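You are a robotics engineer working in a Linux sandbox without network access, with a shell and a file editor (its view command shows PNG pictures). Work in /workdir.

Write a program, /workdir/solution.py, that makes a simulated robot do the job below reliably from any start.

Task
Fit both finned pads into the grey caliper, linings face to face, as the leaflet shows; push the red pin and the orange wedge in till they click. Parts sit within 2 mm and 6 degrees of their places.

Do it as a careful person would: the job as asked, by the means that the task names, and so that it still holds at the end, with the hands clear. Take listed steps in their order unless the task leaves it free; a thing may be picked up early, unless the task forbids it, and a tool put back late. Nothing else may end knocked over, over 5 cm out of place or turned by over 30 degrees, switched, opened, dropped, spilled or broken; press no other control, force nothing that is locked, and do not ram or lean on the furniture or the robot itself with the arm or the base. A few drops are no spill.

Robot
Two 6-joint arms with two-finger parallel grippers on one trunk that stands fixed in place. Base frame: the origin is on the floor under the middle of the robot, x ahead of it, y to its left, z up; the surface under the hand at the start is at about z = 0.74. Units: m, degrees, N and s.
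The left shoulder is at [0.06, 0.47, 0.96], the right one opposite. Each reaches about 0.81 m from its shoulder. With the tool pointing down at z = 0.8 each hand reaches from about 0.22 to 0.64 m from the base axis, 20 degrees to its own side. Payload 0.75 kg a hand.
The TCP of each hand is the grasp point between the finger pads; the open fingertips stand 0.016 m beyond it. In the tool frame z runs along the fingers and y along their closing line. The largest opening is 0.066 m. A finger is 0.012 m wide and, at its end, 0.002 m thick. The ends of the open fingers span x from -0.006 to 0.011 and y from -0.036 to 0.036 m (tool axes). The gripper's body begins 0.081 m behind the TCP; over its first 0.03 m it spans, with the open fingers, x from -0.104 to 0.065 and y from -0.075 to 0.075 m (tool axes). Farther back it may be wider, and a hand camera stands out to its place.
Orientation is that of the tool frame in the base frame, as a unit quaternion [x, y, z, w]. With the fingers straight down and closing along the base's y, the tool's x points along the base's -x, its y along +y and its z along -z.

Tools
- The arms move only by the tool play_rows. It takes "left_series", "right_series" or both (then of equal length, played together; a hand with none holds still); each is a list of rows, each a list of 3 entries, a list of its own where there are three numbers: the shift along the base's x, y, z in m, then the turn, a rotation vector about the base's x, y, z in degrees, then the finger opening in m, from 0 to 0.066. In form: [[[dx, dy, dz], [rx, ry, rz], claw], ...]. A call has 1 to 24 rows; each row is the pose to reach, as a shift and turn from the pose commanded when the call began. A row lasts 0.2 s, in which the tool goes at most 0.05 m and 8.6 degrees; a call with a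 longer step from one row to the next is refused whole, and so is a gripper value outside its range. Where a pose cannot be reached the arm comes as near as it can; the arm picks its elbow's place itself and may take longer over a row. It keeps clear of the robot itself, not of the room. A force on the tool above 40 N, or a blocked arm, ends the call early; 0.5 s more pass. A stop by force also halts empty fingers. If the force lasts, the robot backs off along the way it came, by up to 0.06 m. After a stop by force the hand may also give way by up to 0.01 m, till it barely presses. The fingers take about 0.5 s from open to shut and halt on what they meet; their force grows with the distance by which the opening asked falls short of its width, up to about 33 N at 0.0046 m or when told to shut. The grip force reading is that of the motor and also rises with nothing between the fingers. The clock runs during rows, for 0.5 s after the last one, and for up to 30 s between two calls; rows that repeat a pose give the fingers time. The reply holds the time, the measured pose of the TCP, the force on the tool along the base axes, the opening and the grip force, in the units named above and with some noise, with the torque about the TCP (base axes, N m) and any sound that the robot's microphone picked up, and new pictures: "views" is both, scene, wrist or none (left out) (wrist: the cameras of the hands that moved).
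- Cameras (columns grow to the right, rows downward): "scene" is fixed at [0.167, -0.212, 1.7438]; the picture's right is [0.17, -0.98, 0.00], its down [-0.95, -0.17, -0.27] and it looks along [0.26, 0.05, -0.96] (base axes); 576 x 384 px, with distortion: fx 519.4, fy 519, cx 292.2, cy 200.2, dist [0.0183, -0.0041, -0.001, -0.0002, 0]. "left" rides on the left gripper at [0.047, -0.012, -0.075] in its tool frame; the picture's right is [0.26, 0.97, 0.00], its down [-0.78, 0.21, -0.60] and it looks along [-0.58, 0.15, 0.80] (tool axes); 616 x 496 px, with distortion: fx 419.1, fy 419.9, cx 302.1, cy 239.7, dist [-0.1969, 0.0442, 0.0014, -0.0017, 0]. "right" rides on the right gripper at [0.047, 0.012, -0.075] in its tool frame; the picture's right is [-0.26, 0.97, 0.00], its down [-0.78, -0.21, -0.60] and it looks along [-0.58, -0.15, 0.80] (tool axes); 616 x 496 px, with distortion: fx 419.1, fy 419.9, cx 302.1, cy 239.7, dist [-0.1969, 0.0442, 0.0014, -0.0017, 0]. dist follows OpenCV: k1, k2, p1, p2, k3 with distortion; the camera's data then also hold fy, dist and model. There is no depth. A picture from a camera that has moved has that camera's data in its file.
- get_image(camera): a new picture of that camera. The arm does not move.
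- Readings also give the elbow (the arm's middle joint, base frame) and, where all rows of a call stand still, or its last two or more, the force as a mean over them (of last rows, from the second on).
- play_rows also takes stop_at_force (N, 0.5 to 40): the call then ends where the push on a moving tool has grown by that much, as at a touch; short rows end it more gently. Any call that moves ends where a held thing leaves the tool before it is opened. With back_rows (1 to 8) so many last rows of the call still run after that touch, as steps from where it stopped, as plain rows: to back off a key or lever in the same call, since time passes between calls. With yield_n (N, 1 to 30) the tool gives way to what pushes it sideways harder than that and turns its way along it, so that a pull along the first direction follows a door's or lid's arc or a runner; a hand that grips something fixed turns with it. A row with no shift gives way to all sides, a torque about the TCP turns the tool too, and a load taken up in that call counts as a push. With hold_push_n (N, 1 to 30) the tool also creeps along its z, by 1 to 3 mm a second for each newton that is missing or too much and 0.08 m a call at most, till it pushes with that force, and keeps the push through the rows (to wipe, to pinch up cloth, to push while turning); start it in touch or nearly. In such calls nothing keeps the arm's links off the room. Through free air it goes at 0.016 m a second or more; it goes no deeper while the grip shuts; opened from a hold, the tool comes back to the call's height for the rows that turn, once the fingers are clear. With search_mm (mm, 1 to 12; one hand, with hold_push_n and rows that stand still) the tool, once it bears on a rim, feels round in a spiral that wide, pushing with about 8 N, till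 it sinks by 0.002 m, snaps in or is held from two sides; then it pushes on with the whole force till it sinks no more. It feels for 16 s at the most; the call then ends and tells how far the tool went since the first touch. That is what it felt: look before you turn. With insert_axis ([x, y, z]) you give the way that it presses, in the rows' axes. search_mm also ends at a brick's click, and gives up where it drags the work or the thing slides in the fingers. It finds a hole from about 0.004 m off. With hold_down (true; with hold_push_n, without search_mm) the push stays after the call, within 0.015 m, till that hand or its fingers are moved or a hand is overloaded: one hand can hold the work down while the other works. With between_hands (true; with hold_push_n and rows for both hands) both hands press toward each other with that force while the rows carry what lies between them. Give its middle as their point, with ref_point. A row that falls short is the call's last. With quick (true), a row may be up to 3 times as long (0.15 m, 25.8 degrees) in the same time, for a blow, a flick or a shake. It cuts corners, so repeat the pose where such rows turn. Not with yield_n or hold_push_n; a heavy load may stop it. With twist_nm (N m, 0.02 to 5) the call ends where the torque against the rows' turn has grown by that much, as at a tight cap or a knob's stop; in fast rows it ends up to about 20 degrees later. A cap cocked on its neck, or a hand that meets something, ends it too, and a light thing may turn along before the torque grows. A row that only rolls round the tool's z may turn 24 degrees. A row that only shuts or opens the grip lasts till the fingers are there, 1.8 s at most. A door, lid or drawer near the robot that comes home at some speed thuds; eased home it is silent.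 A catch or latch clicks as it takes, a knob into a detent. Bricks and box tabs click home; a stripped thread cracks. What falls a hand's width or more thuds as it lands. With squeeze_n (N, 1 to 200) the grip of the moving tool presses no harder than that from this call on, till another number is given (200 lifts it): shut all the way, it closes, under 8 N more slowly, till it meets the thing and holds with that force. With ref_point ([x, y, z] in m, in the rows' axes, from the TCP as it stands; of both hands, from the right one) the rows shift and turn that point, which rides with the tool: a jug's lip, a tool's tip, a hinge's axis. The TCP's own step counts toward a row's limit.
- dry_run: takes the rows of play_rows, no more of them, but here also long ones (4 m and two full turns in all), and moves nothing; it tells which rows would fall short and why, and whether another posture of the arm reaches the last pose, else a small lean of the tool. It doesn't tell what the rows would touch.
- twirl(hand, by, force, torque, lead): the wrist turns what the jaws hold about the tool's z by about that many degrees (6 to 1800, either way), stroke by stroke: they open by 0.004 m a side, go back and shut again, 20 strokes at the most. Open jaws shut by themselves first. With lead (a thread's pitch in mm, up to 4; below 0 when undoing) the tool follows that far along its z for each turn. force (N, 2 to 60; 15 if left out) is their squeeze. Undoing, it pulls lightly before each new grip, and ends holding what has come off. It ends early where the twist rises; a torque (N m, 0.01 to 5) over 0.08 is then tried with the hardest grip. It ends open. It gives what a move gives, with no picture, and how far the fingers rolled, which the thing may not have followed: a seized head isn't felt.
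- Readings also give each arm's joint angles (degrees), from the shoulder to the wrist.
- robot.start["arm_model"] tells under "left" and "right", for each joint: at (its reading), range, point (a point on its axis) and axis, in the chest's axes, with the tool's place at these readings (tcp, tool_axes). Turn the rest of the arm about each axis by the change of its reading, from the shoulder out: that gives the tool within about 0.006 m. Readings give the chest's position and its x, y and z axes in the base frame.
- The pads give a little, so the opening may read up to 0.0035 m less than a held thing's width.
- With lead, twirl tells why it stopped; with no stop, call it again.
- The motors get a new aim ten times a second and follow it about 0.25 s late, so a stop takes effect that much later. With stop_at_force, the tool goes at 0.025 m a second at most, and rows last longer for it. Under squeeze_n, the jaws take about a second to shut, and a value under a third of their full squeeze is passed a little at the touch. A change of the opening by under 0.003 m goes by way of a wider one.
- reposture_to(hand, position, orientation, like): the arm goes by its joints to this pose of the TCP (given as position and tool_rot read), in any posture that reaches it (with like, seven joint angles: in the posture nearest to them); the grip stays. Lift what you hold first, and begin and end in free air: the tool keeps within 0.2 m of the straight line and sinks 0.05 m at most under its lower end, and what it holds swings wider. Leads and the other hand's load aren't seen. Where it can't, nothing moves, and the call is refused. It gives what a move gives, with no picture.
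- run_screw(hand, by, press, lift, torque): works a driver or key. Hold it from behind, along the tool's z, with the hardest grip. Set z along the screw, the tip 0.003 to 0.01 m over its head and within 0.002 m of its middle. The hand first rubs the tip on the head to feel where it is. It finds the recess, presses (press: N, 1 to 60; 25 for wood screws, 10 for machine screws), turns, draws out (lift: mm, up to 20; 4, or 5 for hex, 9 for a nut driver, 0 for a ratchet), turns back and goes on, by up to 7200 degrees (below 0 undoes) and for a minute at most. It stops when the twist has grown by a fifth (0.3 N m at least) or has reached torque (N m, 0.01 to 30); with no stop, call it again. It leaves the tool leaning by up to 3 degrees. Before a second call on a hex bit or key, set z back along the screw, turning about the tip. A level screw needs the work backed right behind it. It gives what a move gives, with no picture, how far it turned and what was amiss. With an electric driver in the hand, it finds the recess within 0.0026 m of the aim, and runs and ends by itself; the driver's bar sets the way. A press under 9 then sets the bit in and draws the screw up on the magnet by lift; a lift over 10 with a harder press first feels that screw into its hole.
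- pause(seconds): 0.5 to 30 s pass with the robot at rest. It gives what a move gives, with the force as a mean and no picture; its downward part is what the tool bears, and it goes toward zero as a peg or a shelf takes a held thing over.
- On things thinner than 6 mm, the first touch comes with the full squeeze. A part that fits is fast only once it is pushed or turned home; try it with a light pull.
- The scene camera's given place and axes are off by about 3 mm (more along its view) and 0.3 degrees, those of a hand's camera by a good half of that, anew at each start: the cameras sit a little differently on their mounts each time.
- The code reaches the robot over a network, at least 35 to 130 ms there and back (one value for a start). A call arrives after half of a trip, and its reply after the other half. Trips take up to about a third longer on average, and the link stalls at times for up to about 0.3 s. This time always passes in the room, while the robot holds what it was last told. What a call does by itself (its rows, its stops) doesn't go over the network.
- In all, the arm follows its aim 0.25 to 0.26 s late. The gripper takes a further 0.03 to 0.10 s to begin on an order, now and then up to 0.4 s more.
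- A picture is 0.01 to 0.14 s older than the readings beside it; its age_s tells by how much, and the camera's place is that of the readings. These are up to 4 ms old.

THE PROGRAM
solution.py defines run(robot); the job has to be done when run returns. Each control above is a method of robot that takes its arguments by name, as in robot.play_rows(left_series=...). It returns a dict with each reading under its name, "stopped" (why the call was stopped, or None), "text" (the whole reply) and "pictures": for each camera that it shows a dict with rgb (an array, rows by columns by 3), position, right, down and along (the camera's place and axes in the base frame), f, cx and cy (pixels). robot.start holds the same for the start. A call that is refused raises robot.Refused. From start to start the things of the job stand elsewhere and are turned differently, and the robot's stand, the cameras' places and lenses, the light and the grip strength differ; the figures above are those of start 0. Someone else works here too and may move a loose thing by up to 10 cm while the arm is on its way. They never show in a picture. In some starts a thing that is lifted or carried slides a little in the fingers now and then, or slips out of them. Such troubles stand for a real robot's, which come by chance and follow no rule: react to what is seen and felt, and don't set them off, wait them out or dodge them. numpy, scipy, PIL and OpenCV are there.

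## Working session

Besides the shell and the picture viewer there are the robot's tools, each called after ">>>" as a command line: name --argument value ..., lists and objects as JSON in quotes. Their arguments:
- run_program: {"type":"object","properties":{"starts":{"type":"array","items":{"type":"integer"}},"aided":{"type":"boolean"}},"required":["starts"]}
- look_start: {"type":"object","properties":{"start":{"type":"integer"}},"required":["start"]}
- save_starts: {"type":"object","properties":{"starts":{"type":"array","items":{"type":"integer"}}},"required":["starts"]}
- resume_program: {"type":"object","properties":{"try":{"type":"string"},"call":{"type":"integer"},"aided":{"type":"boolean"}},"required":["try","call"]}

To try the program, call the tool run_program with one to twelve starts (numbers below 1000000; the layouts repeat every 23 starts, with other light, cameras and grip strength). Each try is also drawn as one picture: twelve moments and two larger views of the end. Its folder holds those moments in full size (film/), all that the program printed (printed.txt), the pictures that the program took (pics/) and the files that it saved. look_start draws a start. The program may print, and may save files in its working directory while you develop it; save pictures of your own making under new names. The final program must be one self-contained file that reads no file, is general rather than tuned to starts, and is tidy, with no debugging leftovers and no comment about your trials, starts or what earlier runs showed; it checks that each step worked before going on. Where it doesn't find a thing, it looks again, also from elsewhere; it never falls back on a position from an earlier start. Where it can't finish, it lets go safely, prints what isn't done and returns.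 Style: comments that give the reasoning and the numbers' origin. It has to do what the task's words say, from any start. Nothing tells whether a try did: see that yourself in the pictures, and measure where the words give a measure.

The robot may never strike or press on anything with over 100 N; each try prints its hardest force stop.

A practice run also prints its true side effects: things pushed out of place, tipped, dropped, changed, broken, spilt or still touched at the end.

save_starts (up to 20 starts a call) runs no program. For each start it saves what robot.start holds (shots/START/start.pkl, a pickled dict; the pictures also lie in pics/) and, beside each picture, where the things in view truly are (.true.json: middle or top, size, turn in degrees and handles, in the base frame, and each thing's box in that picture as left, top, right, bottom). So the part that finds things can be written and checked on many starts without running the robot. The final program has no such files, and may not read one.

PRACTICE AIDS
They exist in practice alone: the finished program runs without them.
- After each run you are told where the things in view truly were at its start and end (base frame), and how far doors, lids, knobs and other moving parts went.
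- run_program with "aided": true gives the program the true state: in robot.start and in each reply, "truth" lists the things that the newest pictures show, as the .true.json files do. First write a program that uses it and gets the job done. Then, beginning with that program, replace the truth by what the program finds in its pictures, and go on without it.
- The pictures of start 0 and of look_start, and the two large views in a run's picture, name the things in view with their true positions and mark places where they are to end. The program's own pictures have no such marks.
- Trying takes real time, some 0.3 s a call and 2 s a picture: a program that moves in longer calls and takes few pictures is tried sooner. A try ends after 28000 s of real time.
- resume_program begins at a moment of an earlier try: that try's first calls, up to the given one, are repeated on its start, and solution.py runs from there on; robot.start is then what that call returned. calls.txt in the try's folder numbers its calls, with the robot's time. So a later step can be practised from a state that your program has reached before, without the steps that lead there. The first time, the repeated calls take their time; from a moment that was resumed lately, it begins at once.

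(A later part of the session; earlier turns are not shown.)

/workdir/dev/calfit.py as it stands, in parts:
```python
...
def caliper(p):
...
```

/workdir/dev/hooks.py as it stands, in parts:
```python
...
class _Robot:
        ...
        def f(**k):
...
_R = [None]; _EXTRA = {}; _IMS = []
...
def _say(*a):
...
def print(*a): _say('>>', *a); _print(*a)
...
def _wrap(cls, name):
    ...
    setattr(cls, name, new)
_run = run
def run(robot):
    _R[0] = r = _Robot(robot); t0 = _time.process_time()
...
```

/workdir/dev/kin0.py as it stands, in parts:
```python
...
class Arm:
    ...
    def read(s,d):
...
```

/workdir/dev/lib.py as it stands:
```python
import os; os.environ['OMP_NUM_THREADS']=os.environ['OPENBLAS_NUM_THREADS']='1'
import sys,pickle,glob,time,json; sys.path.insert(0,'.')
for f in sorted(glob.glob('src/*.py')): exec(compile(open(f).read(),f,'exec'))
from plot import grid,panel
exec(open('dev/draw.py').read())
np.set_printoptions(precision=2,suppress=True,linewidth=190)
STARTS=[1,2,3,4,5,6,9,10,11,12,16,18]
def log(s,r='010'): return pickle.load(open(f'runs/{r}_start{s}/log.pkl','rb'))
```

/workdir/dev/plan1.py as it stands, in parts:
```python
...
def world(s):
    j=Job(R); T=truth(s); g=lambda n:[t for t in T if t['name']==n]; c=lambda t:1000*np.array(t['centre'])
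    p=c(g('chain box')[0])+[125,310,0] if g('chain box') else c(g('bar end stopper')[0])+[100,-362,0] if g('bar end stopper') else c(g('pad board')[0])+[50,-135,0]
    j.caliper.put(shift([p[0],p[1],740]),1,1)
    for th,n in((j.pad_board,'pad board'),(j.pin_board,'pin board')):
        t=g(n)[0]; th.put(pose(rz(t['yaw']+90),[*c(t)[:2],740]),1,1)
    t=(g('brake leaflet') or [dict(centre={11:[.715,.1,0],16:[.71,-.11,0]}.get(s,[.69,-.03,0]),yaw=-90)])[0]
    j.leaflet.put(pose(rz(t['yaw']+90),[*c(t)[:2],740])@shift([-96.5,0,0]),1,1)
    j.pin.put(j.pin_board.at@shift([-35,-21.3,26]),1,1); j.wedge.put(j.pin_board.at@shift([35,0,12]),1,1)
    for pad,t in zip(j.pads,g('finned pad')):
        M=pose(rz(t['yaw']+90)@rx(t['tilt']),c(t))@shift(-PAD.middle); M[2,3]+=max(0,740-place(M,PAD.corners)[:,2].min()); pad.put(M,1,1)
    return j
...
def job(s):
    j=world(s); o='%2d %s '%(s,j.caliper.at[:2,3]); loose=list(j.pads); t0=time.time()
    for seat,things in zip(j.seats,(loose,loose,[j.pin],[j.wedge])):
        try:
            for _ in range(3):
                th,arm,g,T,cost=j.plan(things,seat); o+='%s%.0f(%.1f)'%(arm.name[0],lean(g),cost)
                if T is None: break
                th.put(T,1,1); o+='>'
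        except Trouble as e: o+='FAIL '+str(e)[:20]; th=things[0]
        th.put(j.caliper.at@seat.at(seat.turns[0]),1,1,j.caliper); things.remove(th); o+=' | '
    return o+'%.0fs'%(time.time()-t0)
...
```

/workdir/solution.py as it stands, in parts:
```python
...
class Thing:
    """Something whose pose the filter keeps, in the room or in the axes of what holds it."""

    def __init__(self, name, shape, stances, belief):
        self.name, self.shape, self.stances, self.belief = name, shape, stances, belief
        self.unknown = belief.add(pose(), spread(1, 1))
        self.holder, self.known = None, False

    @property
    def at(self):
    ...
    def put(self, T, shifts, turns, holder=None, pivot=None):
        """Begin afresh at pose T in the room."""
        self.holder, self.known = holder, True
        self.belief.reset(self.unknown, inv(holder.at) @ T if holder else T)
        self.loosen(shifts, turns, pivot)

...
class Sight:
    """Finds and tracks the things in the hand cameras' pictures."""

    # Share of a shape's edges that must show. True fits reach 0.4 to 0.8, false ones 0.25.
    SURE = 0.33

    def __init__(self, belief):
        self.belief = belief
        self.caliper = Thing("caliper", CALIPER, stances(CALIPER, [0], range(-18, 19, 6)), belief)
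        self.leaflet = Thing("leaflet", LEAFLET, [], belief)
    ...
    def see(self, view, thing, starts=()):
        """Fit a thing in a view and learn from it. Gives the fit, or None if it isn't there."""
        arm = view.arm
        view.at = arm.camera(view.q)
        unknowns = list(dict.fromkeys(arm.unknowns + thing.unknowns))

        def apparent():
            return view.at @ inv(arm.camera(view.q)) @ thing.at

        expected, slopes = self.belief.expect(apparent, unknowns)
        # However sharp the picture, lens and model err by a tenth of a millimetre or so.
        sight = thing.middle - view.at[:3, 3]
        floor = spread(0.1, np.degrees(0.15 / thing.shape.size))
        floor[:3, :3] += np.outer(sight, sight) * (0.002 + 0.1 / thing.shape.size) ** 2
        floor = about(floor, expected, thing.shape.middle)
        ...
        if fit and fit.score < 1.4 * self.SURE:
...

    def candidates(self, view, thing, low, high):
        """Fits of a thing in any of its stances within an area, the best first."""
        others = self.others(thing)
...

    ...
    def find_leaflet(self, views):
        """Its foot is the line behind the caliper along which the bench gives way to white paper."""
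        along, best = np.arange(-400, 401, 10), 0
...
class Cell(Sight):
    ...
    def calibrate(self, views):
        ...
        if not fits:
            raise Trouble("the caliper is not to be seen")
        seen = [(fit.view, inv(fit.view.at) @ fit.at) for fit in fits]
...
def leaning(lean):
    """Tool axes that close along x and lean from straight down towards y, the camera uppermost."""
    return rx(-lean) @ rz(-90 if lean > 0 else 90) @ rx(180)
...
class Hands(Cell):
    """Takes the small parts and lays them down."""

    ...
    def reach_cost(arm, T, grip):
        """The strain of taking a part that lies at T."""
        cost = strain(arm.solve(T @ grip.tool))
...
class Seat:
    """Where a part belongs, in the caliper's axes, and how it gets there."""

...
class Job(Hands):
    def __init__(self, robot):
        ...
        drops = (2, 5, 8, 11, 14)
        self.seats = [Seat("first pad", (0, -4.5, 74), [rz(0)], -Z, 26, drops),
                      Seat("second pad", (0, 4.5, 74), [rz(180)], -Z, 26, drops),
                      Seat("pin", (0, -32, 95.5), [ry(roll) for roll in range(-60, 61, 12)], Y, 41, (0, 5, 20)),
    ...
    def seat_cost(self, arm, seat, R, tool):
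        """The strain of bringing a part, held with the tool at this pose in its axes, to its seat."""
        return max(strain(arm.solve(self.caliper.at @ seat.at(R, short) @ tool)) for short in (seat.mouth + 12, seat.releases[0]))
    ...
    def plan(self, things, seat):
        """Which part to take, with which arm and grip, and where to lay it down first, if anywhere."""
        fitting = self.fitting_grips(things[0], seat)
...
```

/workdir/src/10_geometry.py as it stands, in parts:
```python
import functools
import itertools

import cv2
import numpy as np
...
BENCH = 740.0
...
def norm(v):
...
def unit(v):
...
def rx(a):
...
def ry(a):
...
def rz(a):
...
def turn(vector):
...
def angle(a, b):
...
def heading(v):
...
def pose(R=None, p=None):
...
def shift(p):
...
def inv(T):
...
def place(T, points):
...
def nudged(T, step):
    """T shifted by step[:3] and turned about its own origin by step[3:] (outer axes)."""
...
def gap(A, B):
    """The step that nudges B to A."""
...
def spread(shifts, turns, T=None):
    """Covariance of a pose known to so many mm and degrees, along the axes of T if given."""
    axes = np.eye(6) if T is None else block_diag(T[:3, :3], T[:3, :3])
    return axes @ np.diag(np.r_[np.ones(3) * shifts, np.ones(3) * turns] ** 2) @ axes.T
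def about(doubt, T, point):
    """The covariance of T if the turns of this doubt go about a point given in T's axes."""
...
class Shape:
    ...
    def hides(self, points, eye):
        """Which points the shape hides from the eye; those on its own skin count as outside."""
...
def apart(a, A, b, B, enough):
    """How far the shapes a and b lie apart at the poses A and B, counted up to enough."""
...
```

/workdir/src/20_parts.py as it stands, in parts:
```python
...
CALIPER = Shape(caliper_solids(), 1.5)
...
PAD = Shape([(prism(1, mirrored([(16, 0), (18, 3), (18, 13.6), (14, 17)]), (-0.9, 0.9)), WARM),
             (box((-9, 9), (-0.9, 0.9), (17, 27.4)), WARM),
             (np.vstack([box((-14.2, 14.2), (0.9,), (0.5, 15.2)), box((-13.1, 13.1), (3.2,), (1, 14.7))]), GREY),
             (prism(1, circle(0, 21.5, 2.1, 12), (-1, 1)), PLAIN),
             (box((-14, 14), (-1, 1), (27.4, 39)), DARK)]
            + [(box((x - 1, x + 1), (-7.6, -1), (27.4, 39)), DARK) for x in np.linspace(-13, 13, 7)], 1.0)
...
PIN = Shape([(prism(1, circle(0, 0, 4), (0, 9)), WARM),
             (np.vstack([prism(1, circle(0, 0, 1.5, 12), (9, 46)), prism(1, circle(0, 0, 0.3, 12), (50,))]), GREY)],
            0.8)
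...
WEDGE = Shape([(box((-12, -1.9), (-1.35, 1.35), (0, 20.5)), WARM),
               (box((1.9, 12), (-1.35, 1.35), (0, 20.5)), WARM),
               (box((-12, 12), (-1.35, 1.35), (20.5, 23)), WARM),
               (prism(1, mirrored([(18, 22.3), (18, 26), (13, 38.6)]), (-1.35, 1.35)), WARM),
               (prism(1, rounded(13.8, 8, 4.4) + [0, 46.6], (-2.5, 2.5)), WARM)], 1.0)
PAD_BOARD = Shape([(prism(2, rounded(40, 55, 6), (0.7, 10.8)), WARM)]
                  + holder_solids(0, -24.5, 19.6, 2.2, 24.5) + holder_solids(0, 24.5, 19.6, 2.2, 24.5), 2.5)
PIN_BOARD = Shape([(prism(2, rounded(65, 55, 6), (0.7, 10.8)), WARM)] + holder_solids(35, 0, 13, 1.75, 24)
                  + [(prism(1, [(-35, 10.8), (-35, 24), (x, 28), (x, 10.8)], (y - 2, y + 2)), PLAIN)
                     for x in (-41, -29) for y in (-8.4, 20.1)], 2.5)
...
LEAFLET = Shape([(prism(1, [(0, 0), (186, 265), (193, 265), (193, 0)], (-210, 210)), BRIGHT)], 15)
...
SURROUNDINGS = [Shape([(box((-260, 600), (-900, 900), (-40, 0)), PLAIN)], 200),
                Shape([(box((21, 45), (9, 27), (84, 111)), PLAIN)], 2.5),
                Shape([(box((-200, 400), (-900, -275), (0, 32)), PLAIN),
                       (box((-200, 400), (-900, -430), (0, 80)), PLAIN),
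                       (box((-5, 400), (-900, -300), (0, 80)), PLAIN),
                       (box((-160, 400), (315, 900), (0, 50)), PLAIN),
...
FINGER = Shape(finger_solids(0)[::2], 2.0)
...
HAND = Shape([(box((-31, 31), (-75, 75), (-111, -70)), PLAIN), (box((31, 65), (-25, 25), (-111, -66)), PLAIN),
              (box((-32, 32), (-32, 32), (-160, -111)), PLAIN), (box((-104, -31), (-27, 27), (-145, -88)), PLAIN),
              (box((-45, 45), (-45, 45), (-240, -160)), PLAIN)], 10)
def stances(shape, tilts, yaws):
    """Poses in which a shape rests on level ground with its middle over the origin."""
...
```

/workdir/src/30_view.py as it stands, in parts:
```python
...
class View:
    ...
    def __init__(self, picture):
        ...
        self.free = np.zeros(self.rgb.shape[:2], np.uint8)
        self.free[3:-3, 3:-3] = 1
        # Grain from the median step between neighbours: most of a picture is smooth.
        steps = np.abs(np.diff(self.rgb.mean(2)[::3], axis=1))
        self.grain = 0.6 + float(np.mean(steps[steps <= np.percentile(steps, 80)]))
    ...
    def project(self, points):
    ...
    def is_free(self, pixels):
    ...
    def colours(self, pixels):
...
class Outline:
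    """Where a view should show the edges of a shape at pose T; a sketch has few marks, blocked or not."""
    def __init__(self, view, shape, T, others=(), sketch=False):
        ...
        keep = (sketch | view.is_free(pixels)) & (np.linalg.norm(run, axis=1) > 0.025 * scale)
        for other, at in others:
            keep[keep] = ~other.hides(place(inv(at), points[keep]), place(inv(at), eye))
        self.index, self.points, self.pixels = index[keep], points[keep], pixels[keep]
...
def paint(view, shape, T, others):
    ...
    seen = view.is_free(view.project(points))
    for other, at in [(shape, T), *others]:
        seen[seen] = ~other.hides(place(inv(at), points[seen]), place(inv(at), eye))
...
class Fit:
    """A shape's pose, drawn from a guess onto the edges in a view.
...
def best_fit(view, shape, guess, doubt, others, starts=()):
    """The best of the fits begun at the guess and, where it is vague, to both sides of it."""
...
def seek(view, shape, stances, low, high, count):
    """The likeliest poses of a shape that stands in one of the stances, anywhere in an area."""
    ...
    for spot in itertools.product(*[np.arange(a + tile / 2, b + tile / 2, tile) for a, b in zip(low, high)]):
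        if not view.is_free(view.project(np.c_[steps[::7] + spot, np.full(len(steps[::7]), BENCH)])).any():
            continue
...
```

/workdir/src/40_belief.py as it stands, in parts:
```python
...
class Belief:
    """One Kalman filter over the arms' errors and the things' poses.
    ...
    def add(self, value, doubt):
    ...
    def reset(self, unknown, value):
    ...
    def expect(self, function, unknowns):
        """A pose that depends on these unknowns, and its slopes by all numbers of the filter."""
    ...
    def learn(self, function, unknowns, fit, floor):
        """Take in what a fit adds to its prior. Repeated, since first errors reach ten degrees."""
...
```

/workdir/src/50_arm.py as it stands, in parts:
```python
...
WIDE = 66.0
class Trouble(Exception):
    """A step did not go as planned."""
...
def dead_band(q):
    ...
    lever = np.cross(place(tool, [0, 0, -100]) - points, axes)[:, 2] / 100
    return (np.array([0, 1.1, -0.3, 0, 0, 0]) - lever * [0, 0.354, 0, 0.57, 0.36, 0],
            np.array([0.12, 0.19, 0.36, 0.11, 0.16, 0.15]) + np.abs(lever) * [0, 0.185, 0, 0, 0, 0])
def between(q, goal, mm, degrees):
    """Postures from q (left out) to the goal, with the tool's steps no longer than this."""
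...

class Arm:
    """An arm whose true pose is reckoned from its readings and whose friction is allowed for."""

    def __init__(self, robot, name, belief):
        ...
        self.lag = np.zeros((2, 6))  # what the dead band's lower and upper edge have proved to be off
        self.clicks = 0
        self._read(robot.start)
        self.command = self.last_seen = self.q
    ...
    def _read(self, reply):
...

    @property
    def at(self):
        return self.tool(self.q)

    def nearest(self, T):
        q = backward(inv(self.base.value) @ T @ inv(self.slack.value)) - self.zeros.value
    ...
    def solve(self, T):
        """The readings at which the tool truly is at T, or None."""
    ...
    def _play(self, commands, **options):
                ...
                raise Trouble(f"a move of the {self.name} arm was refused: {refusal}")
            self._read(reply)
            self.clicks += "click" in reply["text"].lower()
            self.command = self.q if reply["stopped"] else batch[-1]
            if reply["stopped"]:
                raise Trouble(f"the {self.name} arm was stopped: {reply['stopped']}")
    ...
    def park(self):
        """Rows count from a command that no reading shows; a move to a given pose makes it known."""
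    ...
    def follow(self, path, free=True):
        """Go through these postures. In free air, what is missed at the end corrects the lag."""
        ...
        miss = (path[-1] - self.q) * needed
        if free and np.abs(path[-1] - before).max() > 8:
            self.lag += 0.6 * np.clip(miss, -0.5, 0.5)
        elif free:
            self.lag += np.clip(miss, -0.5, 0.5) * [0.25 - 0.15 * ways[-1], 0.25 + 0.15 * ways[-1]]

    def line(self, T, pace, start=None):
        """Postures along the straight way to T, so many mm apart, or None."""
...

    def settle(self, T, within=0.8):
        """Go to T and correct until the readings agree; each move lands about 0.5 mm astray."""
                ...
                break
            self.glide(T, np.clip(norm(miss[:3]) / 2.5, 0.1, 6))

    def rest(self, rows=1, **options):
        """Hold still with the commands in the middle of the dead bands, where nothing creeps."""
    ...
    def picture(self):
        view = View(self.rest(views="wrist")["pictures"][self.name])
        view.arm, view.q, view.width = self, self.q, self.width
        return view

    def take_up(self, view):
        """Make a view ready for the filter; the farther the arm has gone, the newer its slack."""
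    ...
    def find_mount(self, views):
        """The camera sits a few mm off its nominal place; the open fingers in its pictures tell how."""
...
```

View /workdir/v/a.png

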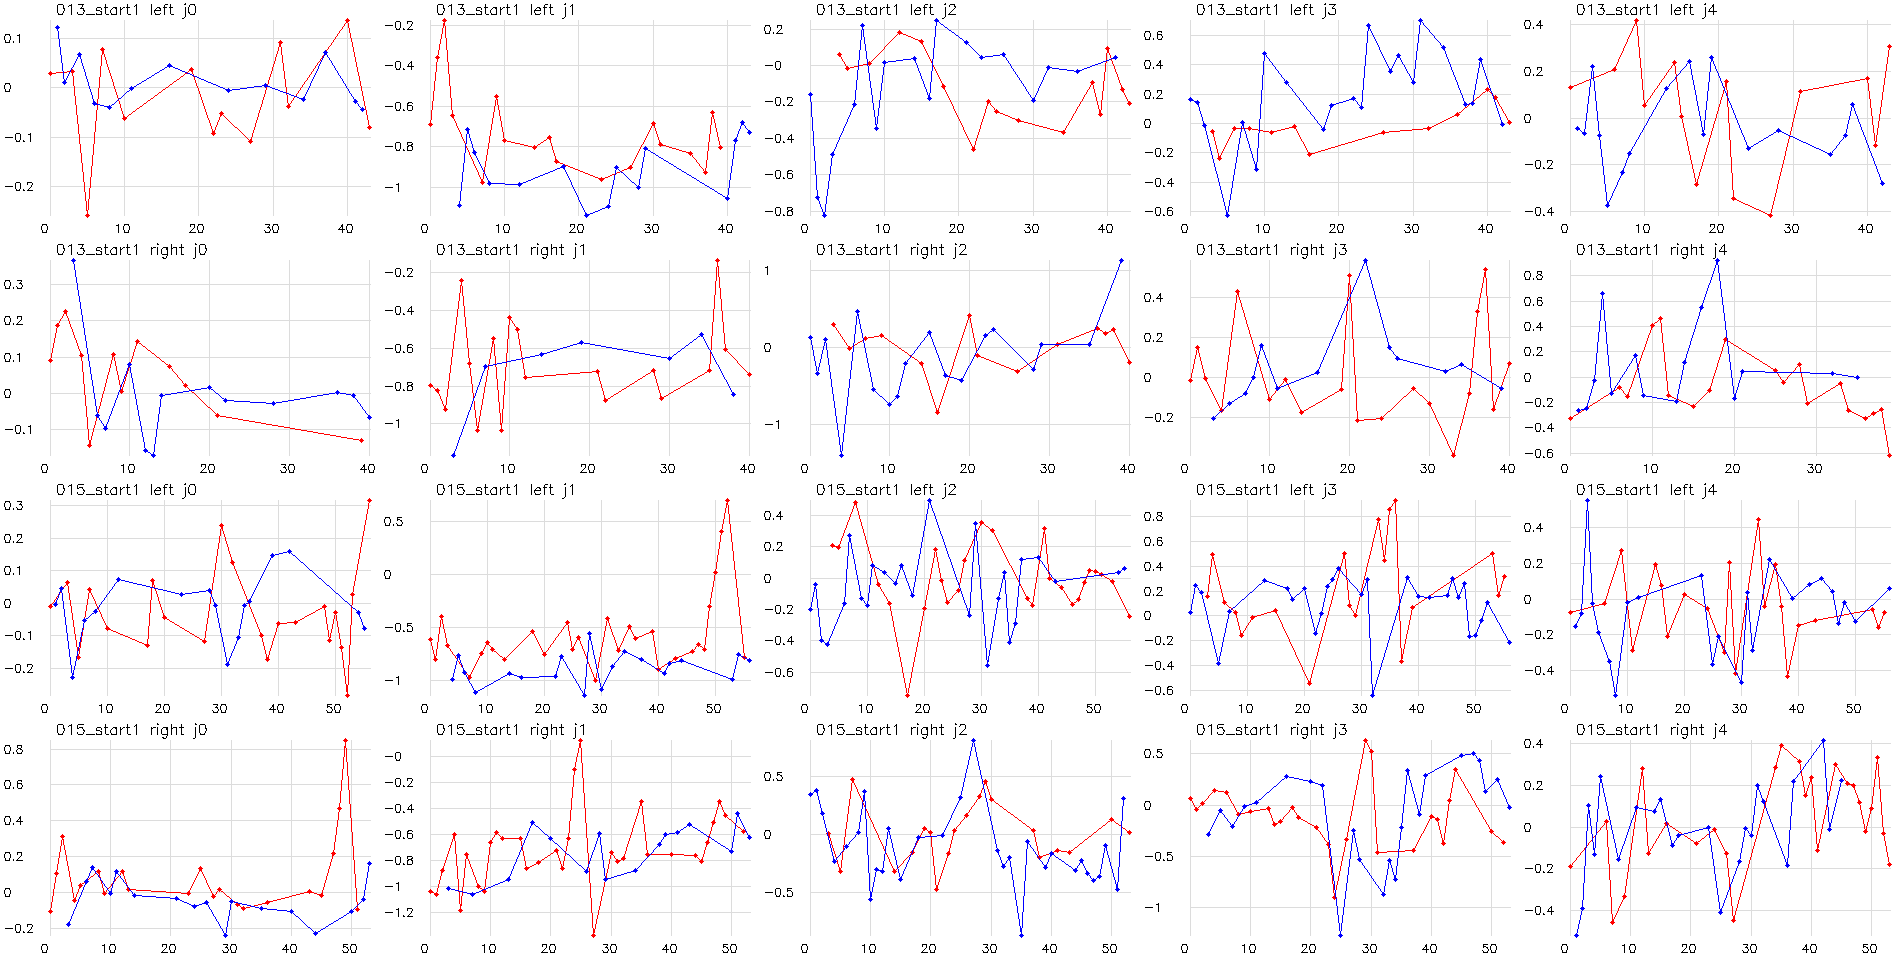

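```bash
cd /workdir && cp -r src src_old1 && python3 - <<'E'
s=open('src/50_arm.py').read()
s=s.replace("np.array([0, 1.1, -0.3, 0, 0, 0])","np.array([0, 0.3, -0.38, 0, 0, 0])")
s=s.replace("self.lag += np.clip(miss, -0.5, 0.5) * [0.25 - 0.15 * ways[-1], 0.25 + 0.15 * ways[-1]]","self.lag += np.clip(miss, -0.5, 0.5) * [0.3 - 0.06 * ways[-1], 0.3 + 0.06 * ways[-1]]")
s=s.replace("""        if free and np.abs(path[-1] - before).max() > 8:
            self.lag += 0.6 * np.clip(miss, -0.5, 0.5)
        elif free:
""","        if free:\n")
s=s.replace('''class Arm:
''','''def hand_bodies(T, opening):
    fingers = [(FINGER, T @ np.diag([1, side, 1, 1]) @ shift([0, opening / 2, 0])) for side in (1, -1)]
    return fingers + [(HAND, T)]


class Arm:
''')
s=s.replace("        self.clicks = 0\n","        self.clicks, self.other = 0, None\n")
s=s.replace('''            self._read(reply)
            self.clicks += "click" in reply["text"].lower()
''','''            self._read(reply)
            self.other._read(reply)
            self.clicks += bool(re.search("heard:.*(click|snap)", reply["text"]))
''')
s=s.replace("        view.arm, view.q, view.width = self, self.q, self.width\n","        view.arm, view.q, view.width = self, self.q, self.width\n        view.screens = self.other.bodies\n")
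s=s.replace('''    def nearest(self, T):''','''    @property
    def bodies(self):
        return hand_bodies(self.at, self.width)

    def nearest(self, T):''')
open('src/50_arm.py','w').write(s)
s=open('src/10_geometry.py').read()
s=s.replace("import itertools\n","import itertools\nimport re\n")
s=s.replace('''    """Covariance of a pose known to so many mm and degrees, along the axes of T if given."""
    axes = np.eye(6) if T is None else block_diag(T[:3, :3], T[:3, :3])''','''    """Covariance of a pose known to so many mm and degrees, the turns about T's axes if given."""
    axes = np.eye(6) if T is None else block_diag(np.eye(3), T[:3, :3])''')
open('src/10_geometry.py','w').write(s)
s=open('src/30_view.py').read()
s=s.replace("        self.free[3:-3, 3:-3] = 1\n","        self.free[3:-3, 3:-3] = 1\n        self.screens = []  # the other hand, as shapes and poses\n")
s=s.replace("        for other, at in others:\n            keep[keep]","        for other, at in [] if sketch else [*others, *view.screens]:\n            keep[keep]")
s=s.replace("for other, at in [(shape, T), *others]:","for other, at in [(shape, T), *others, *view.screens]:")
s=s.replace("np.c_[steps[::7] + spot, np.full(len(steps[::7]), BENCH)]","np.c_[steps[::7] + spot, np.full(len(steps[::7]), BENCH)]")
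open('src/30_view.py','w').write(s)
E
cat > src/60_sight.py <<'E'
# ---------------------------------------------------------------- the things and their places


class Thing:
    """Something whose pose the filter keeps, in the room or in the axes of what holds it."""

    def __init__(self, name, shape, stances, blur, belief):
        self.name, self.shape, self.stances, self.belief = name, shape, stances, belief
        self.blur = blur  # by what share its size in a picture may deceive
        self.unknown = belief.add(pose(), spread(1, 1))
        self.holder, self.known = None, False

    @property
    def at(self):
        return (self.holder.at if self.holder else pose()) @ self.unknown.value

    @property
    def middle(self):
        return place(self.at, self.shape.middle)

    @property
    def unknowns(self):
        return [self.unknown] + (self.holder.unknowns if self.holder else [])

    def doubt(self, T, shifts, turns, pivot=None):
        """Covariance of pose T with turns about the thing's own axes; a round pin has no roll to tell."""
        turns = np.multiply(turns, [1, 0.01 if self.shape is PIN else 1, 1])
        return about(spread(shifts, turns, T), T, self.shape.middle if pivot is None else pivot)

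    def put(self, T, shifts, turns, holder=None, pivot=None):
        """Begin afresh at pose T in the room."""
        self.holder, self.known = holder, True
        self.belief.reset(self.unknown, inv(holder.at) @ T if holder else T)
        self.loosen(shifts, turns, pivot)

    def loosen(self, shifts, turns, pivot=None):
        """It may have moved by about so much; the shifts go along its holder's axes."""
        self.belief.loosen(self.unknown, self.doubt(self.unknown.value, shifts, turns, pivot))


class Sight:
    """Finds and tracks the things in the hand cameras' pictures."""

    # Share of a shape's edges that must show. True fits reach 0.35 to 0.7, false ones 0.25.
    SURE = 0.3

    def __init__(self, belief):
        self.belief = belief
        self.caliper = Thing("caliper", CALIPER, stances(CALIPER, [0], range(-18, 19, 6)), 0.003, belief)
        self.leaflet = Thing("leaflet", LEAFLET, [], 0, belief)
        self.pad_board = Thing("pad board", PAD_BOARD, stances(PAD_BOARD, [0], range(0, 180, 6)), 0.006, belief)
        self.pin_board = Thing("pin board", PIN_BOARD, stances(PIN_BOARD, [0], range(0, 360, 6)), 0.006, belief)
        # A loose pad lies on its fins and its lower edge, or on its lining.
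        self.pads = [Thing("pad", PAD, stances(PAD, (76, -96), range(0, 360, 12)), 0.006, belief) for _ in range(2)]
        self.pin = Thing("pin", PIN, stances(PIN, [-3], range(0, 360, 8)), 0.03, belief)
        self.wedge = Thing("wedge", WEDGE, stances(WEDGE, [88.5], range(0, 360, 10)), 0.008, belief)
        self.boards, self.parts = [self.pin_board, self.pad_board], [*self.pads, self.pin, self.wedge]
        self.things = [self.caliper, self.leaflet, *self.boards, *self.parts]

    def others(self, thing):
        return [(t.shape, t.at) for t in self.things if t.known and t is not thing]

    def see(self, view, thing, starts=()):
        """Fit a thing in a view and learn from it. Gives the fit, or None if it isn't there."""
        arm = view.arm
        view.at = arm.camera(view.q)
        unknowns = list(dict.fromkeys(arm.unknowns + thing.unknowns))

        def apparent():
            return view.at @ inv(arm.camera(view.q)) @ thing.at

        expected, slopes = self.belief.expect(apparent, unknowns)
        # However sharp the picture, lens and model err by a tenth of a millimetre across the
        # line of sight, and by more in what only sizes tell: distance and slant.
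        sight = thing.middle - view.at[:3, 3]
        floor = spread(0.1, np.degrees(0.15 / thing.shape.size))
        floor[:3, :3] += np.outer(sight, sight) * thing.blur ** 2
        floor[3:, 3:] += (np.eye(3) - np.outer(unit(sight), unit(sight))) * np.degrees(2 * thing.blur - 0.004) ** 2
        floor = about(floor, expected, thing.shape.middle)
        doubt = slopes @ self.belief.doubt @ slopes.T + floor
        fit = best_fit(view, thing.shape, expected, 2 ** 2 * doubt, self.others(thing), starts)
        if fit and fit.score < 1.4 * self.SURE:
            wider = best_fit(view, thing.shape, expected, 5 ** 2 * doubt, self.others(thing))
            fit = wider if wider.merit > 1.15 * fit.merit else fit
        if fit is None or fit.score < self.SURE:
            return None
        self.belief.learn(apparent, unknowns, fit, floor)
        view.at = arm.camera(view.q)
        return fit

    def candidates(self, view, thing, low, high, height=0):
        """Fits of a thing in any of its stances within an area, the best first."""
        small = thing in self.parts  # these may lie on or lean against the rest
        doubts = (6, 12) if small else (8, (2, 2, 4))
        found = seek(view, thing.shape, [shift(height * Z) @ T for T in thing.stances], low, high, 8 if small else 3)
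        fits = [Fit(view, thing.shape, T, thing.doubt(T, *doubts), 6, self.others(thing)) for _, T in found]
        return sorted(fits, key=lambda fit: -fit.merit)

    def resting(self, thing, fit):
        """Depth is what a picture tells worst: slide a fit along the line of sight till it lies on something."""
        sight = unit(place(fit.at, thing.shape.middle) - fit.view.at[:3, 3])
        grounds = [(SURROUNDINGS[0], self.caliper.at)] + self.others(thing)
        depth = -8.0
        for _ in range(8):
            depth += min(apart(thing.shape, shift(depth * sight) @ fit.at, *ground, 3) for ground in grounds)
        return shift(np.clip(depth, -8, 8) * sight) @ fit.at

    def find_leaflet(self, views):
        """Its foot is the line behind the caliper along which the bench gives way to white paper."""
        along, best = np.arange(-400, 401, 10), 0
        for yaw, x in itertools.product(range(-20, 21), range(55, 190, 2)):
            T = self.caliper.at @ pose(rz(yaw), [x, 0, 0])
            step = np.zeros(len(along))
            for view in views:
                bench, paper = (view.project(place(T, np.c_[along * 0 + dx, along, along * 0])) for dx in (-3, 3))
                rise = np.log((view.colours(paper).sum(1) + 30) / (view.colours(bench).sum(1) + 30))
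                step = np.maximum(step, np.minimum(rise, 0.3) * view.is_free(bench) * view.is_free(paper))
            sums = np.convolve(step, np.ones(42), "same")
            if sums.max() > best:
                best = sums.max()
                self.leaflet.put(T @ shift([0, along[sums.argmax()], 0]), 3, 1)
E
cat > src/65_cell.py <<'E'
# ---------------------------------------------------------------- getting about


def strain(q):
    """How awkward a posture is: near a straight elbow or wrist, or near the end of a joint."""
    if q is None:
        return np.inf
    low, high = np.array([-90, -50, 58, -115, 25, -160]), np.array([90, 60, 150, 115, 108, 160])
    return float(np.sum(((q - np.clip(q, low, high)) / 10) ** 2))


def cheapest(options, extra):
    """The best of these (cost, ...) options; extra(...) adds the costs that are slow to reckon."""
    best, least = None, np.inf
    for cost, *option in sorted(options, key=lambda option: option[0]):
        if cost >= least:
            break
        cost += extra(*option)
        if cost < least:
            best, least = option, cost
    return best, least


class Cell(Sight):
    """Both arms among the things: takes pictures, and moves one arm at a time without touching."""

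    def __init__(self, robot):
        super().__init__(Belief())
        self.arms = right, left = [Arm(robot, name, self.belief) for name in ("right", "left")]
        right.other, left.other = left, right

    def obstacles(self, but=None):
        """Shapes and poses of all that stands in the way, the bench first."""
        things = [(t.shape, t.at) for t in self.things if t.known and t is not but and t.holder not in self.arms]
        return [(shape, self.caliper.at) for shape in SURROUNDINGS if self.caliper.known] + things

    def load(self, arm):
        return next((part for part in self.parts if part.holder is arm), None)

    @staticmethod
    def room(T, opening, obstacles, enough, load=None):
        """How near a hand at T comes to anything, up to enough; its body keeps 5 mm more."""
        for shape, at in hand_bodies(T, opening) + ([(load.shape, T @ load.unknown.value)] if load else []):
            spare = 5 * (shape is HAND)
            for other, there in obstacles:
                enough = apart(shape, at, other, there, enough + spare) - spare
                if enough < 0:
                    return enough
        return enough

    def travel(self, arm, goal):
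        """Go to a posture, directly or lifted over what is in the way. An idle other arm parks first."""
        other = arm.other
        if goal is not arm.parked and not self.load(other) and np.abs(other.q - other.parked).max() > 8:
            self.travel(other, other.parked)
        obstacles, load = self.obstacles() + other.bodies, self.load(arm)

        def room(q):
            return self.room(arm.tool(q), max(arm.width, arm.opening), obstacles, 25, load)

        def lifted(q, height):
            return arm.nearest(shift(height * Z) @ arm.tool(q))

        # The arm cuts corners and sags by some mm; only at its ends may a way be tight.
        ends = [(arm.tool(q)[:3, 3], min(room(q), 10) - 1) for q in (arm.q, goal)]
        lifts = sorted(itertools.product((0, 40, 90, 150), repeat=2), key=sum)
        routes = [[lifted(arm.q, a), *via, lifted(goal, b), goal] for via in ([], [arm.parked]) for a, b in lifts]
        for route in routes:
            way = [q for a, b in zip([arm.q] + route, route) for q in between(a, b, 15, 8)]
            if all(room(q) > min(20, *[least + 0.2 * norm(arm.tool(q)[:3, 3] - end) for end, least in ends])
                   for q in way[::3] + way):
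                return arm.follow([b for a, b in zip([arm.q] + route, route) if np.abs(a - b).max() > 0.01] or [goal])
        raise Trouble(f"there is no free way for the {arm.name} arm")

    def look(self, arm, q):
        arm.opening = WIDE
        self.travel(arm, q)
        return arm.take_up(arm.picture())

    def look_at(self, thing, distance, arms, earlier=(), side=None):
        """A picture that shows much of a thing: from that side, or from above but unlike earlier ones."""
        point, spots, options = thing.middle, place(thing.at, thing.shape.points[::10]), []
        tilts = [np.eye(3)] + [turn(tilt * rz(way) @ X) for tilt in (18, 36, 52, 66, 78) for way in range(0, 360, 20)]
        for arm, tilt, roll in itertools.product(arms, tilts, range(0, 360, 30)):
            # The point is to lie 12 degrees above the picture's middle, clear of the fingers.
            q = arm.solve(pose(tilt @ rz(roll) @ rx(180), point) @ pose(rx(-12), -distance * Z) @ inv(arm.mount))
            if q is not None:
                aside = angle(tilt[:, 2], Z) / 40 if side is None else (angle(tilt[:, 2], side) / 20) ** 2
                alike = sum(max(0, 45 - angle(tilt[:, 2], view.at[:3, 3] - point)) / 15
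                            + max(0, 90 - norm(q - view.q)) / 45 for view in earlier)
                options.append((strain(q) / 2 + aside + norm(q - arm.q) / 200 + alike, arm, q))

        def hindrance(arm, q):
            busy = arm.other.bodies if self.load(arm.other) else []
            if self.room(arm.tool(q), WIDE, self.obstacles(), 25) < 25 or self.room(arm.tool(q), WIDE, busy, 50) < 50:
                return np.inf
            eye = arm.camera(q)[:3, 3]
            return 6 * np.any([shape.hides(place(inv(at), spots), place(inv(at), eye))
                               for shape, at in [(SURROUNDINGS[0], self.caliper.at)] + self.others(thing) + busy], 0).mean()

        best, _ = cheapest(options, hindrance)
        if not best:
            raise Trouble(f"no hand gets a view of the {thing.name}")
        return self.look(*best)

    def see_fixtures(self, view, near):
        for fixture in (self.caliper, *self.boards):
            outline = Outline(view, fixture.shape, fixture.at, self.others(fixture))
            reach = 170 if fixture is self.caliper else 110
            if fixture.known and norm(fixture.middle - near) < reach and outline.weight.sum() > 0.35 * outline.hidden:
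                if fixture is not self.caliper:
                    fixture.loosen((0.5, 0.5, 0), (0, 0, 0.3))
                self.see(view, fixture)

    def watch(self, arm, thing, view=None):
        """A picture from where the hand is; learns from what stands near, and then from the thing."""
        view = view or arm.take_up(arm.picture())
        self.see_fixtures(view, thing.middle)
        return self.see(view, thing)
E
cat > src/68_search.py <<'E'
# ---------------------------------------------------------------- finding things


class Search(Cell):
    """Looks over the bench for the caliper, the boards and the loose parts."""

    def __init__(self, robot):
        super().__init__(robot)
        self.rounds = 0
        self.empty = []  # spots at which a close look showed nothing

    def overviews(self, arm):
        """Postures that show the bench's whole depth on an arm's side from 360 mm, each round others."""
        x, dy, slant = [(420, 0, 14), (450, -40, 24), (385, 35, 6)][self.rounds % 3]
        for y in np.add((290, 170, 50) if arm.side > 0 else (-230, -130, -30), dy):
            across = rx(-arm.side * max(230 - arm.side * y, 0) / 13)  # spares the elbow its full stretch
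            camera = pose(across @ ry(-slant) @ rz(90) @ rx(180), [x, y, BENCH]) @ shift(-360 * Z)
            yield arm.nearest(camera @ inv(arm.mount))

    def survey(self):
        """Look over the bench with both hands and find all that isn't fitted yet."""
        views = []
        for arm in self.arms:
            arm.opening, own = WIDE, []
            for q in self.overviews(arm):
                self.travel(arm, q)
                own.append(arm.picture())
            if not self.caliper.known:
                arm.find_mount(own)
            views += [arm.take_up(view) for view in own]
        self.rounds += 1
        loose = [thing for thing in (*self.boards, self.wedge, self.pin, *self.pads) if not thing.holder]
        if not self.caliper.known:
            views += self.calibrate(views)
        elif not all(thing.known for thing in loose):
            views += self.round_caliper((250, 250))
        for view in views:
            view.at = view.arm.camera(view.q)
        self.find_leaflet(views[:6])
        for thing in loose:
            thing.known = False
        for thing in loose:
            if thing in self.boards:
                self.find_board(thing, views[:6])
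            elif not self.find_on_board(thing, views):
                self.find_loose(thing, views)

    def calibrate(self, views):
        """Find the caliper and let both arms learn their errors from it."""
        fits = [fit for view in views for fit in self.candidates(view, self.caliper, (380, -220), (580, 230))[:1]]
        fits = sorted([fit for fit in fits if fit.merit > self.SURE], key=lambda fit: -fit.merit)
        if not fits:
            raise Trouble("the caliper is not to be seen")
        seen = [(fit.view, inv(fit.view.at) @ fit.at) for fit in fits]
        # It is bolted flat to the bench, which gives the arms their level and height.
        T = fits[0].at
        self.caliper.put(pose(rz(heading(T[:, 0])), [*T[:2, 3], BENCH]), (25, 25, 1.5), (0.15, 0.15, 6), pivot=0 * Z)
        for view, T in seen:
            self.see(view, self.caliper, [view.arm.camera(view.q) @ T])
        return self.round_caliper((330, 270, 270))

    def round_caliper(self, distances):
        """Pictures of the caliper from all sides, which also show what lies in its shadow."""
        views, spot = [], self.caliper.at[:2, 3]
        for arm, distance in itertools.product(self.arms[::-1], distances):
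            view = self.look_at(self.caliper, distance, [arm], [view for view in views if view.arm is arm])
            views.append(view)
            if not self.see(view, self.caliper):
                self.see(view, self.caliper, [fit.at for fit in self.candidates(view, self.caliper, spot - 75, spot + 75)])
        return views

    def anywhere(self, thing, views):
        """Fits of a thing between the bench's edge, the leaflet and the neighbouring jobs."""
        spot = self.caliper.at[:2, 3]
        return [fit for view in views for fit in self.candidates(view, thing, spot - [250, 340], spot + [150, 360])]

    def find_board(self, board, views):
        fit = max(self.anywhere(board, views), key=lambda fit: fit.merit)
        board.put(pose(rz(heading(fit.at[:, 0])), [*fit.at[:2, 3], BENCH]), (4, 4, 0.3), (0.2, 0.2, 2))
        board.known = bool(self.see(fit.view, board))

    def find_on_board(self, part, views):
        """Whether the pin lies on the two rests of its board, or the wedge stands in its holder."""
        homes = {PIN: ([-35, -21.3, 26], (2, 2, 0.5), 2), WEDGE: ([35, 0, 12], 0.7, (3, 2, 2))}
        if part.shape in homes and self.pin_board.known:
            spot, *doubts = homes[part.shape]
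            part.put(self.pin_board.at @ shift(spot), *doubts)
            views = sorted(views, key=lambda view: -Outline(view, part.shape, part.at, self.others(part)).weight.sum())
            part.known = self.weight(part, part.at) > 0.5 and any(self.see(view, part) for view in views[:3])
        return part.known

    def weight(self, part, T):
        return 0.6 ** sum(norm(place(T, part.shape.middle) - spot) < 15 for spot in self.empty)

    def find_loose(self, part, views):
        """Its likeliest place on the bench or on top of the caliper; a close look has the last word."""
        spot = self.caliper.at[:2, 3]
        fits = self.anywhere(part, views)
        fits += [fit for view in views[6:] for fit in self.candidates(view, part, spot - 25, spot + 25, 100)]
        taken = [other.middle for other in self.parts if other.known and other.shape is part.shape]
        fits = [fit for fit in fits if all(norm((place(fit.at, part.shape.middle) - spot)[:2]) > 18 for spot in taken)]
        fit = max(fits, key=lambda fit: fit.merit * self.weight(part, fit.at))
        if fit.merit > self.SURE / 2:
            part.put(self.resting(part, fit), (2, 2, 0.7), 8)

    def inspect(self, part):
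        """Two close pictures from different sides; of the poses that either suggests, both must agree on one."""
        views, spot, height = [], part.middle[:2], 100 * (part.middle[2] > BENCH + 70)
        for _ in range(2):
            views.append(self.look_at(part, 190, self.arms, views))
            self.see_fixtures(views[-1], part.middle)
        guesses = [part.at] + [self.resting(part, fit) for view in views
                               for fit in self.candidates(view, part, spot - 25, spot + 25, height)[:3]]
        rated = []
        for T in guesses:
            first = Fit(views[0], part.shape, T, part.doubt(T, 2, 4), 6, self.others(part))
            doubt = 4 * np.linalg.inv(first.firm) + spread(1, 0.5)
            second = Fit(views[1], part.shape, first.at, doubt, 6, self.others(part))
            rated.append(((first.merit + second.merit) / 2, second.at))
        merit, T = max(rated, key=lambda item: item[0])
        if merit < 0.8 * self.SURE:
            self.empty.append(part.middle)
            part.known = False
            raise Trouble(f"the {part.name} is not where it seemed to be")
        part.put(T, 1.5, 3)
        for view in views:
            self.see(view, part)
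E
cat > src/70_hands.py <<'E'
# ---------------------------------------------------------------- taking and laying down

TIPS = np.array([3.25, 0, 16.4])  # the middle of the fingertips in the tool's axes
STAND_OFF = 40  # from so far back along the fingers the camera has a part in full view


def leaning(lean):
    """Tool axes that close along x and lean from straight down towards y, the camera uppermost."""
    return rx(-lean) @ rz(-90 if lean > 0 else 90) @ rx(180)


class Grip:
    """The tool's axes in a part's, round a point of the part that the tips pass by one of the depths."""

    def __init__(self, point, width, axes, depths, cost):
        self.point, self.width, self.axes, self.depths, self.cost = np.array(point, float), width, axes, depths, cost
        self.tool = self.at(depths[0])

    def at(self, depth):
        return pose(self.axes, self.point) @ shift(depth * Z - TIPS)


# A pad is fitted by the ends of its fins and the wedge by the edges of its tab: both then hang in
# the camera's sight between the fingers. The pin is held by its head. A little skew spares the
# elbow its full stretch at a far caliper.
FITTING_GRIPS = {
    PAD: [Grip((0, -3.3, 33.2), 28, leaning(side * lean) @ rx(skew), (2.6, 1.3, 0),
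               ((lean - 60) / 30) ** 2 + abs(skew) / 5)
          for side in (1, -1) for lean in range(20, 101, 8) for skew in (0, 6, -6, 11, -11)],
    PIN: [Grip((0, 4, 0), 8, ry(roll) @ leaning(-lean), (1.5, 0.3, -0.8), ((lean - 42) / 15) ** 2 + (roll / 25) ** 2)
          for lean in range(14, 57, 7) for roll in (0, 15, -15, 30, -30)],
    WEDGE: [Grip((0, 0, 47), 27.6, leaning(side * lean) @ rx(skew), (3, 1, -0.7),
                 ((lean - 45) / 20) ** 2 + abs(skew) / 5)
            for side in (1, -1) for lean in range(10, 91, 8) for skew in (0, 6, -6, 11, -11)],
}

# Grips that only serve to get a part out of a tight spot: at any lean, with the camera on either
# side, and a pad also by the ends of its plate or from end to end.
RESCUE_GRIPS = {
    PAD: [Grip(point, width, leaning(side * lean) @ rz(flip), depths, cost + ((lean - 80) / 40) ** 2)
          for point, width, depths, cost in (((0, -3.3, 33.2), 28, (2.6, 1.3, 0), 0), ((0, 0, 9), 36, (3, 2, 1), 2))
          for side in (1, -1) for lean in range(20, 141, 8) for flip in (0, 180)]
    + [Grip((0, -3.3, 20), 39.5, rx(-tilt) @ rz(90) @ leaning(lean) @ rz(flip), (2.4, 1.7, 1), 2 + (lean / 25) ** 2)
       for tilt in (76, -96) for lean in range(-40, 41, 10) for flip in (0, 180)],
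    PIN: [Grip((0, 4.5, 0), 8, ry(roll) @ leaning(lean) @ rz(flip), (2, 0.6, -0.8), (lean / 40) ** 2 + (roll / 25) ** 2)
          for lean in range(-50, 51, 10) for roll in (0, 15, -15) for flip in (0, 180)],
    WEDGE: [Grip((0, 0, 47), 27.6, leaning(lean) @ rz(flip), (3, 1, -0.7), 0)
            for lean in range(-130, 131, 10) for flip in (0, 180)],
}


class Hands(Search):
    """Takes the small parts and lays them down."""

    @staticmethod
    def reach_cost(arm, T, grip):
        """The strain of taking a part that lies at T."""
        cost = strain(arm.solve(T @ grip.tool))
        return cost if cost == np.inf else max(cost, strain(arm.solve(T @ grip.tool @ shift(-STAND_OFF * Z))))

    def way_in(self, part, T, grip):
        """The depth and opening at which the fingers best get round a part at T, and how tight that is."""
        bench, *rest = self.obstacles(part)

        def tightness(depth, opening):
            tool, room = T @ grip.at(depth), 5
            if self.room(tool, opening, [bench], 1) < 0.5:
                return np.inf
            for back, width in ((0, opening), (0, grip.width), (8, opening), (22, opening), (STAND_OFF, opening)):
                room = self.room(tool @ shift(-back * Z), width, rest, room)
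                if room < 0.5:
                    return np.inf
            return 3 / room - 0.6

        return cheapest([((grip.depths[0] - depth) / 2.5 + (5.5 - play) / 2, depth, grip.width + 2 * play)
                         for depth in grip.depths for play in (5.5, 2.5)], tightness)

    def take(self, part, arm, grip, away):
        """Grip a part, move it away by so much and see how it sits in the fingers."""
        arm.opening = max(grip.width + 11, 45)
        self.travel(arm, arm.nearest(part.at @ grip.tool @ shift(-STAND_OFF * Z)))
        part.loosen((1, 1, 0.2), 1)
        for back in (12, 0):
            part.known = bool(self.watch(arm, part))
            if not part.known:
                raise Trouble(f"the {part.name} is no longer where it was")
            way, _ = self.way_in(part, part.at, grip)
            if not way:
                raise Trouble(f"there is no room for the fingers at the {part.name}")
            depth, arm.opening = way
            arm.settle(part.at @ grip.at(depth - back), 1 + back / 8)
        arm.grip(0)
        # The fingers centre it and square it up, but it may turn about their closing line.
        part.put(part.at, 0.8, (6 if part is self.pin else 3, 2, 2), arm, grip.point)
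        part.grip = grip
        self.check_hold(arm)
        arm.glide(shift(away) @ arm.at, 4, free=False)
        self.check_hold(arm)
        self.watch(arm, part)

    def check_hold(self, arm):
        """The fingers' pads give by up to 3.5 mm; any narrower, and they hold nothing."""
        part = self.load(arm)
        if not part.grip.width - 4.5 < arm.width < part.grip.width + 4:
            part.holder, part.known = None, False
            raise Trouble(f"the {arm.name} hand does not hold the {part.name}")

    def free_places(self, part):
        """Poses in which a part could lie on the bench before the robot, clear of everything."""
        _, *rest = self.obstacles(part)
        front = self.caliper.at[0, 3] - 205  # 50 mm from the bench's edge
        spots = np.array([(x, y, BENCH + 3) for x in np.arange(front, 500, 20) for y in range(-240, 241, 20)])
        free = np.min([shape.distance(place(inv(at), spots)) for shape, at in rest], axis=0)
        chosen = []
        for k in np.argsort(np.hypot(spots[:, 0] - 300, 1.5 * spots[:, 1]) - 5 * np.minimum(free, 50)):
            if free[k] > 0.5 * part.shape.size + 10 and all(norm(spots[k] - other) > 35 for other in chosen):
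                chosen.append(spots[k])
        return [shift(spot - 3 * Z) @ stance for spot in chosen[:12] for stance in part.stances[::2]]

    def drop(self, part, T, tool, width):
        """From how high above T the fingers, at this pose in the part's axes, can let it go."""
        obstacles = self.obstacles(part)
        for height in (0.5, 2, 3.5, 5):
            at = shift(height * Z) @ T @ tool
            if self.room(at, width + 8, obstacles[:1], 1) > 0.5:
                free = all(self.room(at @ shift(-back * Z), width + 8, obstacles[1:], 4) > 3 for back in (0, 30))
                return height if free else np.inf
        return np.inf

    def lay_down(self, arm, wish=None):
        """Lay what the hand holds on the bench, as near to the wished pose as its hold allows."""
        part = self.load(arm)
        tool, places = inv(part.unknown.value), self.free_places(part) + ([] if wish is None else [wish])
        wish = part.at if wish is None else wish
        best, _ = cheapest([(strain(arm.solve(T @ tool)) + norm(gap(T, wish)) / 10, T) for T in places],
                           lambda T: self.drop(part, T, tool, arm.width))
        if not best:
            raise Trouble(f"there is nowhere to lay the {part.name} down")
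        goal = shift(self.drop(part, best[0], tool, arm.width) * Z) @ best[0] @ tool
        self.travel(arm, arm.nearest(shift(25 * Z) @ goal))
        self.check_hold(arm)
        arm.settle(shift(6 * Z) @ goal, 2)
        arm.glide(goal, 2, free=False)
        part.put(best[0], 2, 4)
        self.let_go(arm)

    @staticmethod
    def let_go(arm):
        """Open by 4 mm a side and draw the fingers back along themselves."""
        arm.grip(min(arm.width + 9, WIDE))
        arm.follow(arm.line(arm.at @ shift(-30 * Z), 5, arm.nearest), free=False)
E
cat > src/80_job.py <<'E'
# ---------------------------------------------------------------- the job


class Seat:
    """Where a part belongs, in the caliper's axes, and how it gets there."""

    def __init__(self, name, parts, point, turns, way, mouth, releases):
        self.name, self.parts, self.point, self.way = name, parts, np.array(point, float), way
        self.turns = turns  # the turns in which the part may sit there
        self.mouth = mouth  # how far short of its seat the part first meets the caliper
        self.releases = releases  # how far short of it the fingers may let go
        self.shape = parts[0].shape
        self.clicks, self.clicked = self.shape is not PAD, False
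        self.part = None  # the part that is known to sit there
        along = self.shape.corners @ way
        self.nose = along.max() * way
        self.tail = self.shape.corners[along < along.min() + 0.01].mean(0)

    def at(self, R, short=0):
        return pose(R, self.point - short * self.way)


class Planner(Hands):
    """Chooses the part, arm and grip for a seat."""

    def seat_cost(self, arm, seat, R, tool):
        """The strain of bringing a part, held with the tool at this pose in its axes, to its seat."""
        tools = [self.caliper.at @ seat.at(R, short) @ tool for short in (seat.mouth + 12, seat.releases[0])]
        return max(strain(arm.solve(T)) for T in tools) + 2 * tools[0][2, 1] ** 2

    def best_turn(self, arm, seat, tool):
        return min(((self.seat_cost(arm, seat, R, tool), R) for R in seat.turns), key=lambda option: option[0])

    def release(self, part, seat, R, tool, width):
        """How far short of the seat the fingers have to let go."""
        obstacles = self.obstacles(part)
        for short in seat.releases:
            T = self.caliper.at @ seat.at(R, short) @ tool
            if all(self.room(T, opening, obstacles, 2) > 0.7 for opening in (width, width + 8)):
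                return short
        return np.inf

    def plan(self, parts, seat):
        """Which part to take, with which arm and grip, and where to lay it down first, if anywhere."""
        fitting = [(grip.cost + self.best_turn(arm, seat, grip.tool)[0], arm, grip)
                   for arm in self.arms for grip in FITTING_GRIPS[seat.shape]]
        fitting = sorted((option for option in fitting if option[0] < np.inf), key=lambda option: option[0])

        @functools.cache
        def early(arm, grip):
            return self.release(parts[0], seat, self.best_turn(arm, seat, grip.tool)[1], grip.tool, grip.width) / 10

        direct, cost = cheapest([(cost + self.reach_cost(arm, part.at, grip), part, arm, grip)
                                 for part in parts for cost, arm, grip in fitting],
                                lambda part, arm, grip: self.way_in(part, part.at, grip)[1] + early(arm, grip))
        # A second grip is a second chance to fumble, which counts like 4 of strain.
        if cost > cheapest(fitting, early)[1] + 5:
            relay, more = self.plan_relay(parts, fitting, early)
            if more + 4 < cost:
                return relay[:4]
        if not direct:
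            raise Trouble(f"no hand can take the {parts[0].name} as it lies")
        return *direct, None

    def plan_relay(self, parts, fitting, early):
        """The best way to lay a part down so that it can then be taken with one of the fitting grips."""
        options = []
        for part in parts:
            firsts = [(grip.cost + reach + self.way_in(part, part.at, grip)[1], arm, grip)
                      for arm in self.arms for grip in RESCUE_GRIPS[part.shape]
                      if (reach := self.reach_cost(arm, part.at, grip)) < np.inf]
            firsts = sorted(firsts, key=lambda option: option[0])[:8]
            for T in self.free_places(part):
                steep = [option for option in fitting if T[2] @ option[2].tool[:, 2] < -0.65][:12]
                seconds = [(cost + self.reach_cost(arm, T, grip), arm, grip) for cost, arm, grip in steep]
                for first, arm, grip in firsts:
                    first += self.reach_cost(arm, T, grip)
                    options += [(first + second, part, arm, grip, T, then) for second, *then in seconds]

        def tightness(part, arm, grip, T, then):
            cost = early(*then) + self.drop(part, T, grip.tool, grip.width) / 5
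            return cost if cost == np.inf else cost + self.way_in(part, T, then[1])[1]

        return cheapest(options, tightness)


class Job(Planner):
    """Fits the parts in the leaflet's order."""

    def __init__(self, robot):
        super().__init__(robot)
        # A pad falls home by itself once its plate is in the pocket.
        drops = (4, 7, 10, 13)
        self.seats = [Seat("first pad", self.pads, (0, -4.5, 74), [rz(0)], -Z, 26, drops),
                      Seat("second pad", self.pads, (0, 4.5, 74), [rz(180)], -Z, 26, drops),
                      Seat("pin", [self.pin], (0, -32, 95.5), [ry(a) for a in range(-60, 61, 12)], Y, 41, (0, 4, 20)),
                      Seat("wedge", [self.wedge], (0, 0, 79), [rz(0), rz(180)], -Z, 34, (0, 3, 8))]

    def offset(self, part, seat):
        """How far a part is short of its seat, how far its nose is off the way there, and its slant."""
        T = inv(self.caliper.at) @ part.at
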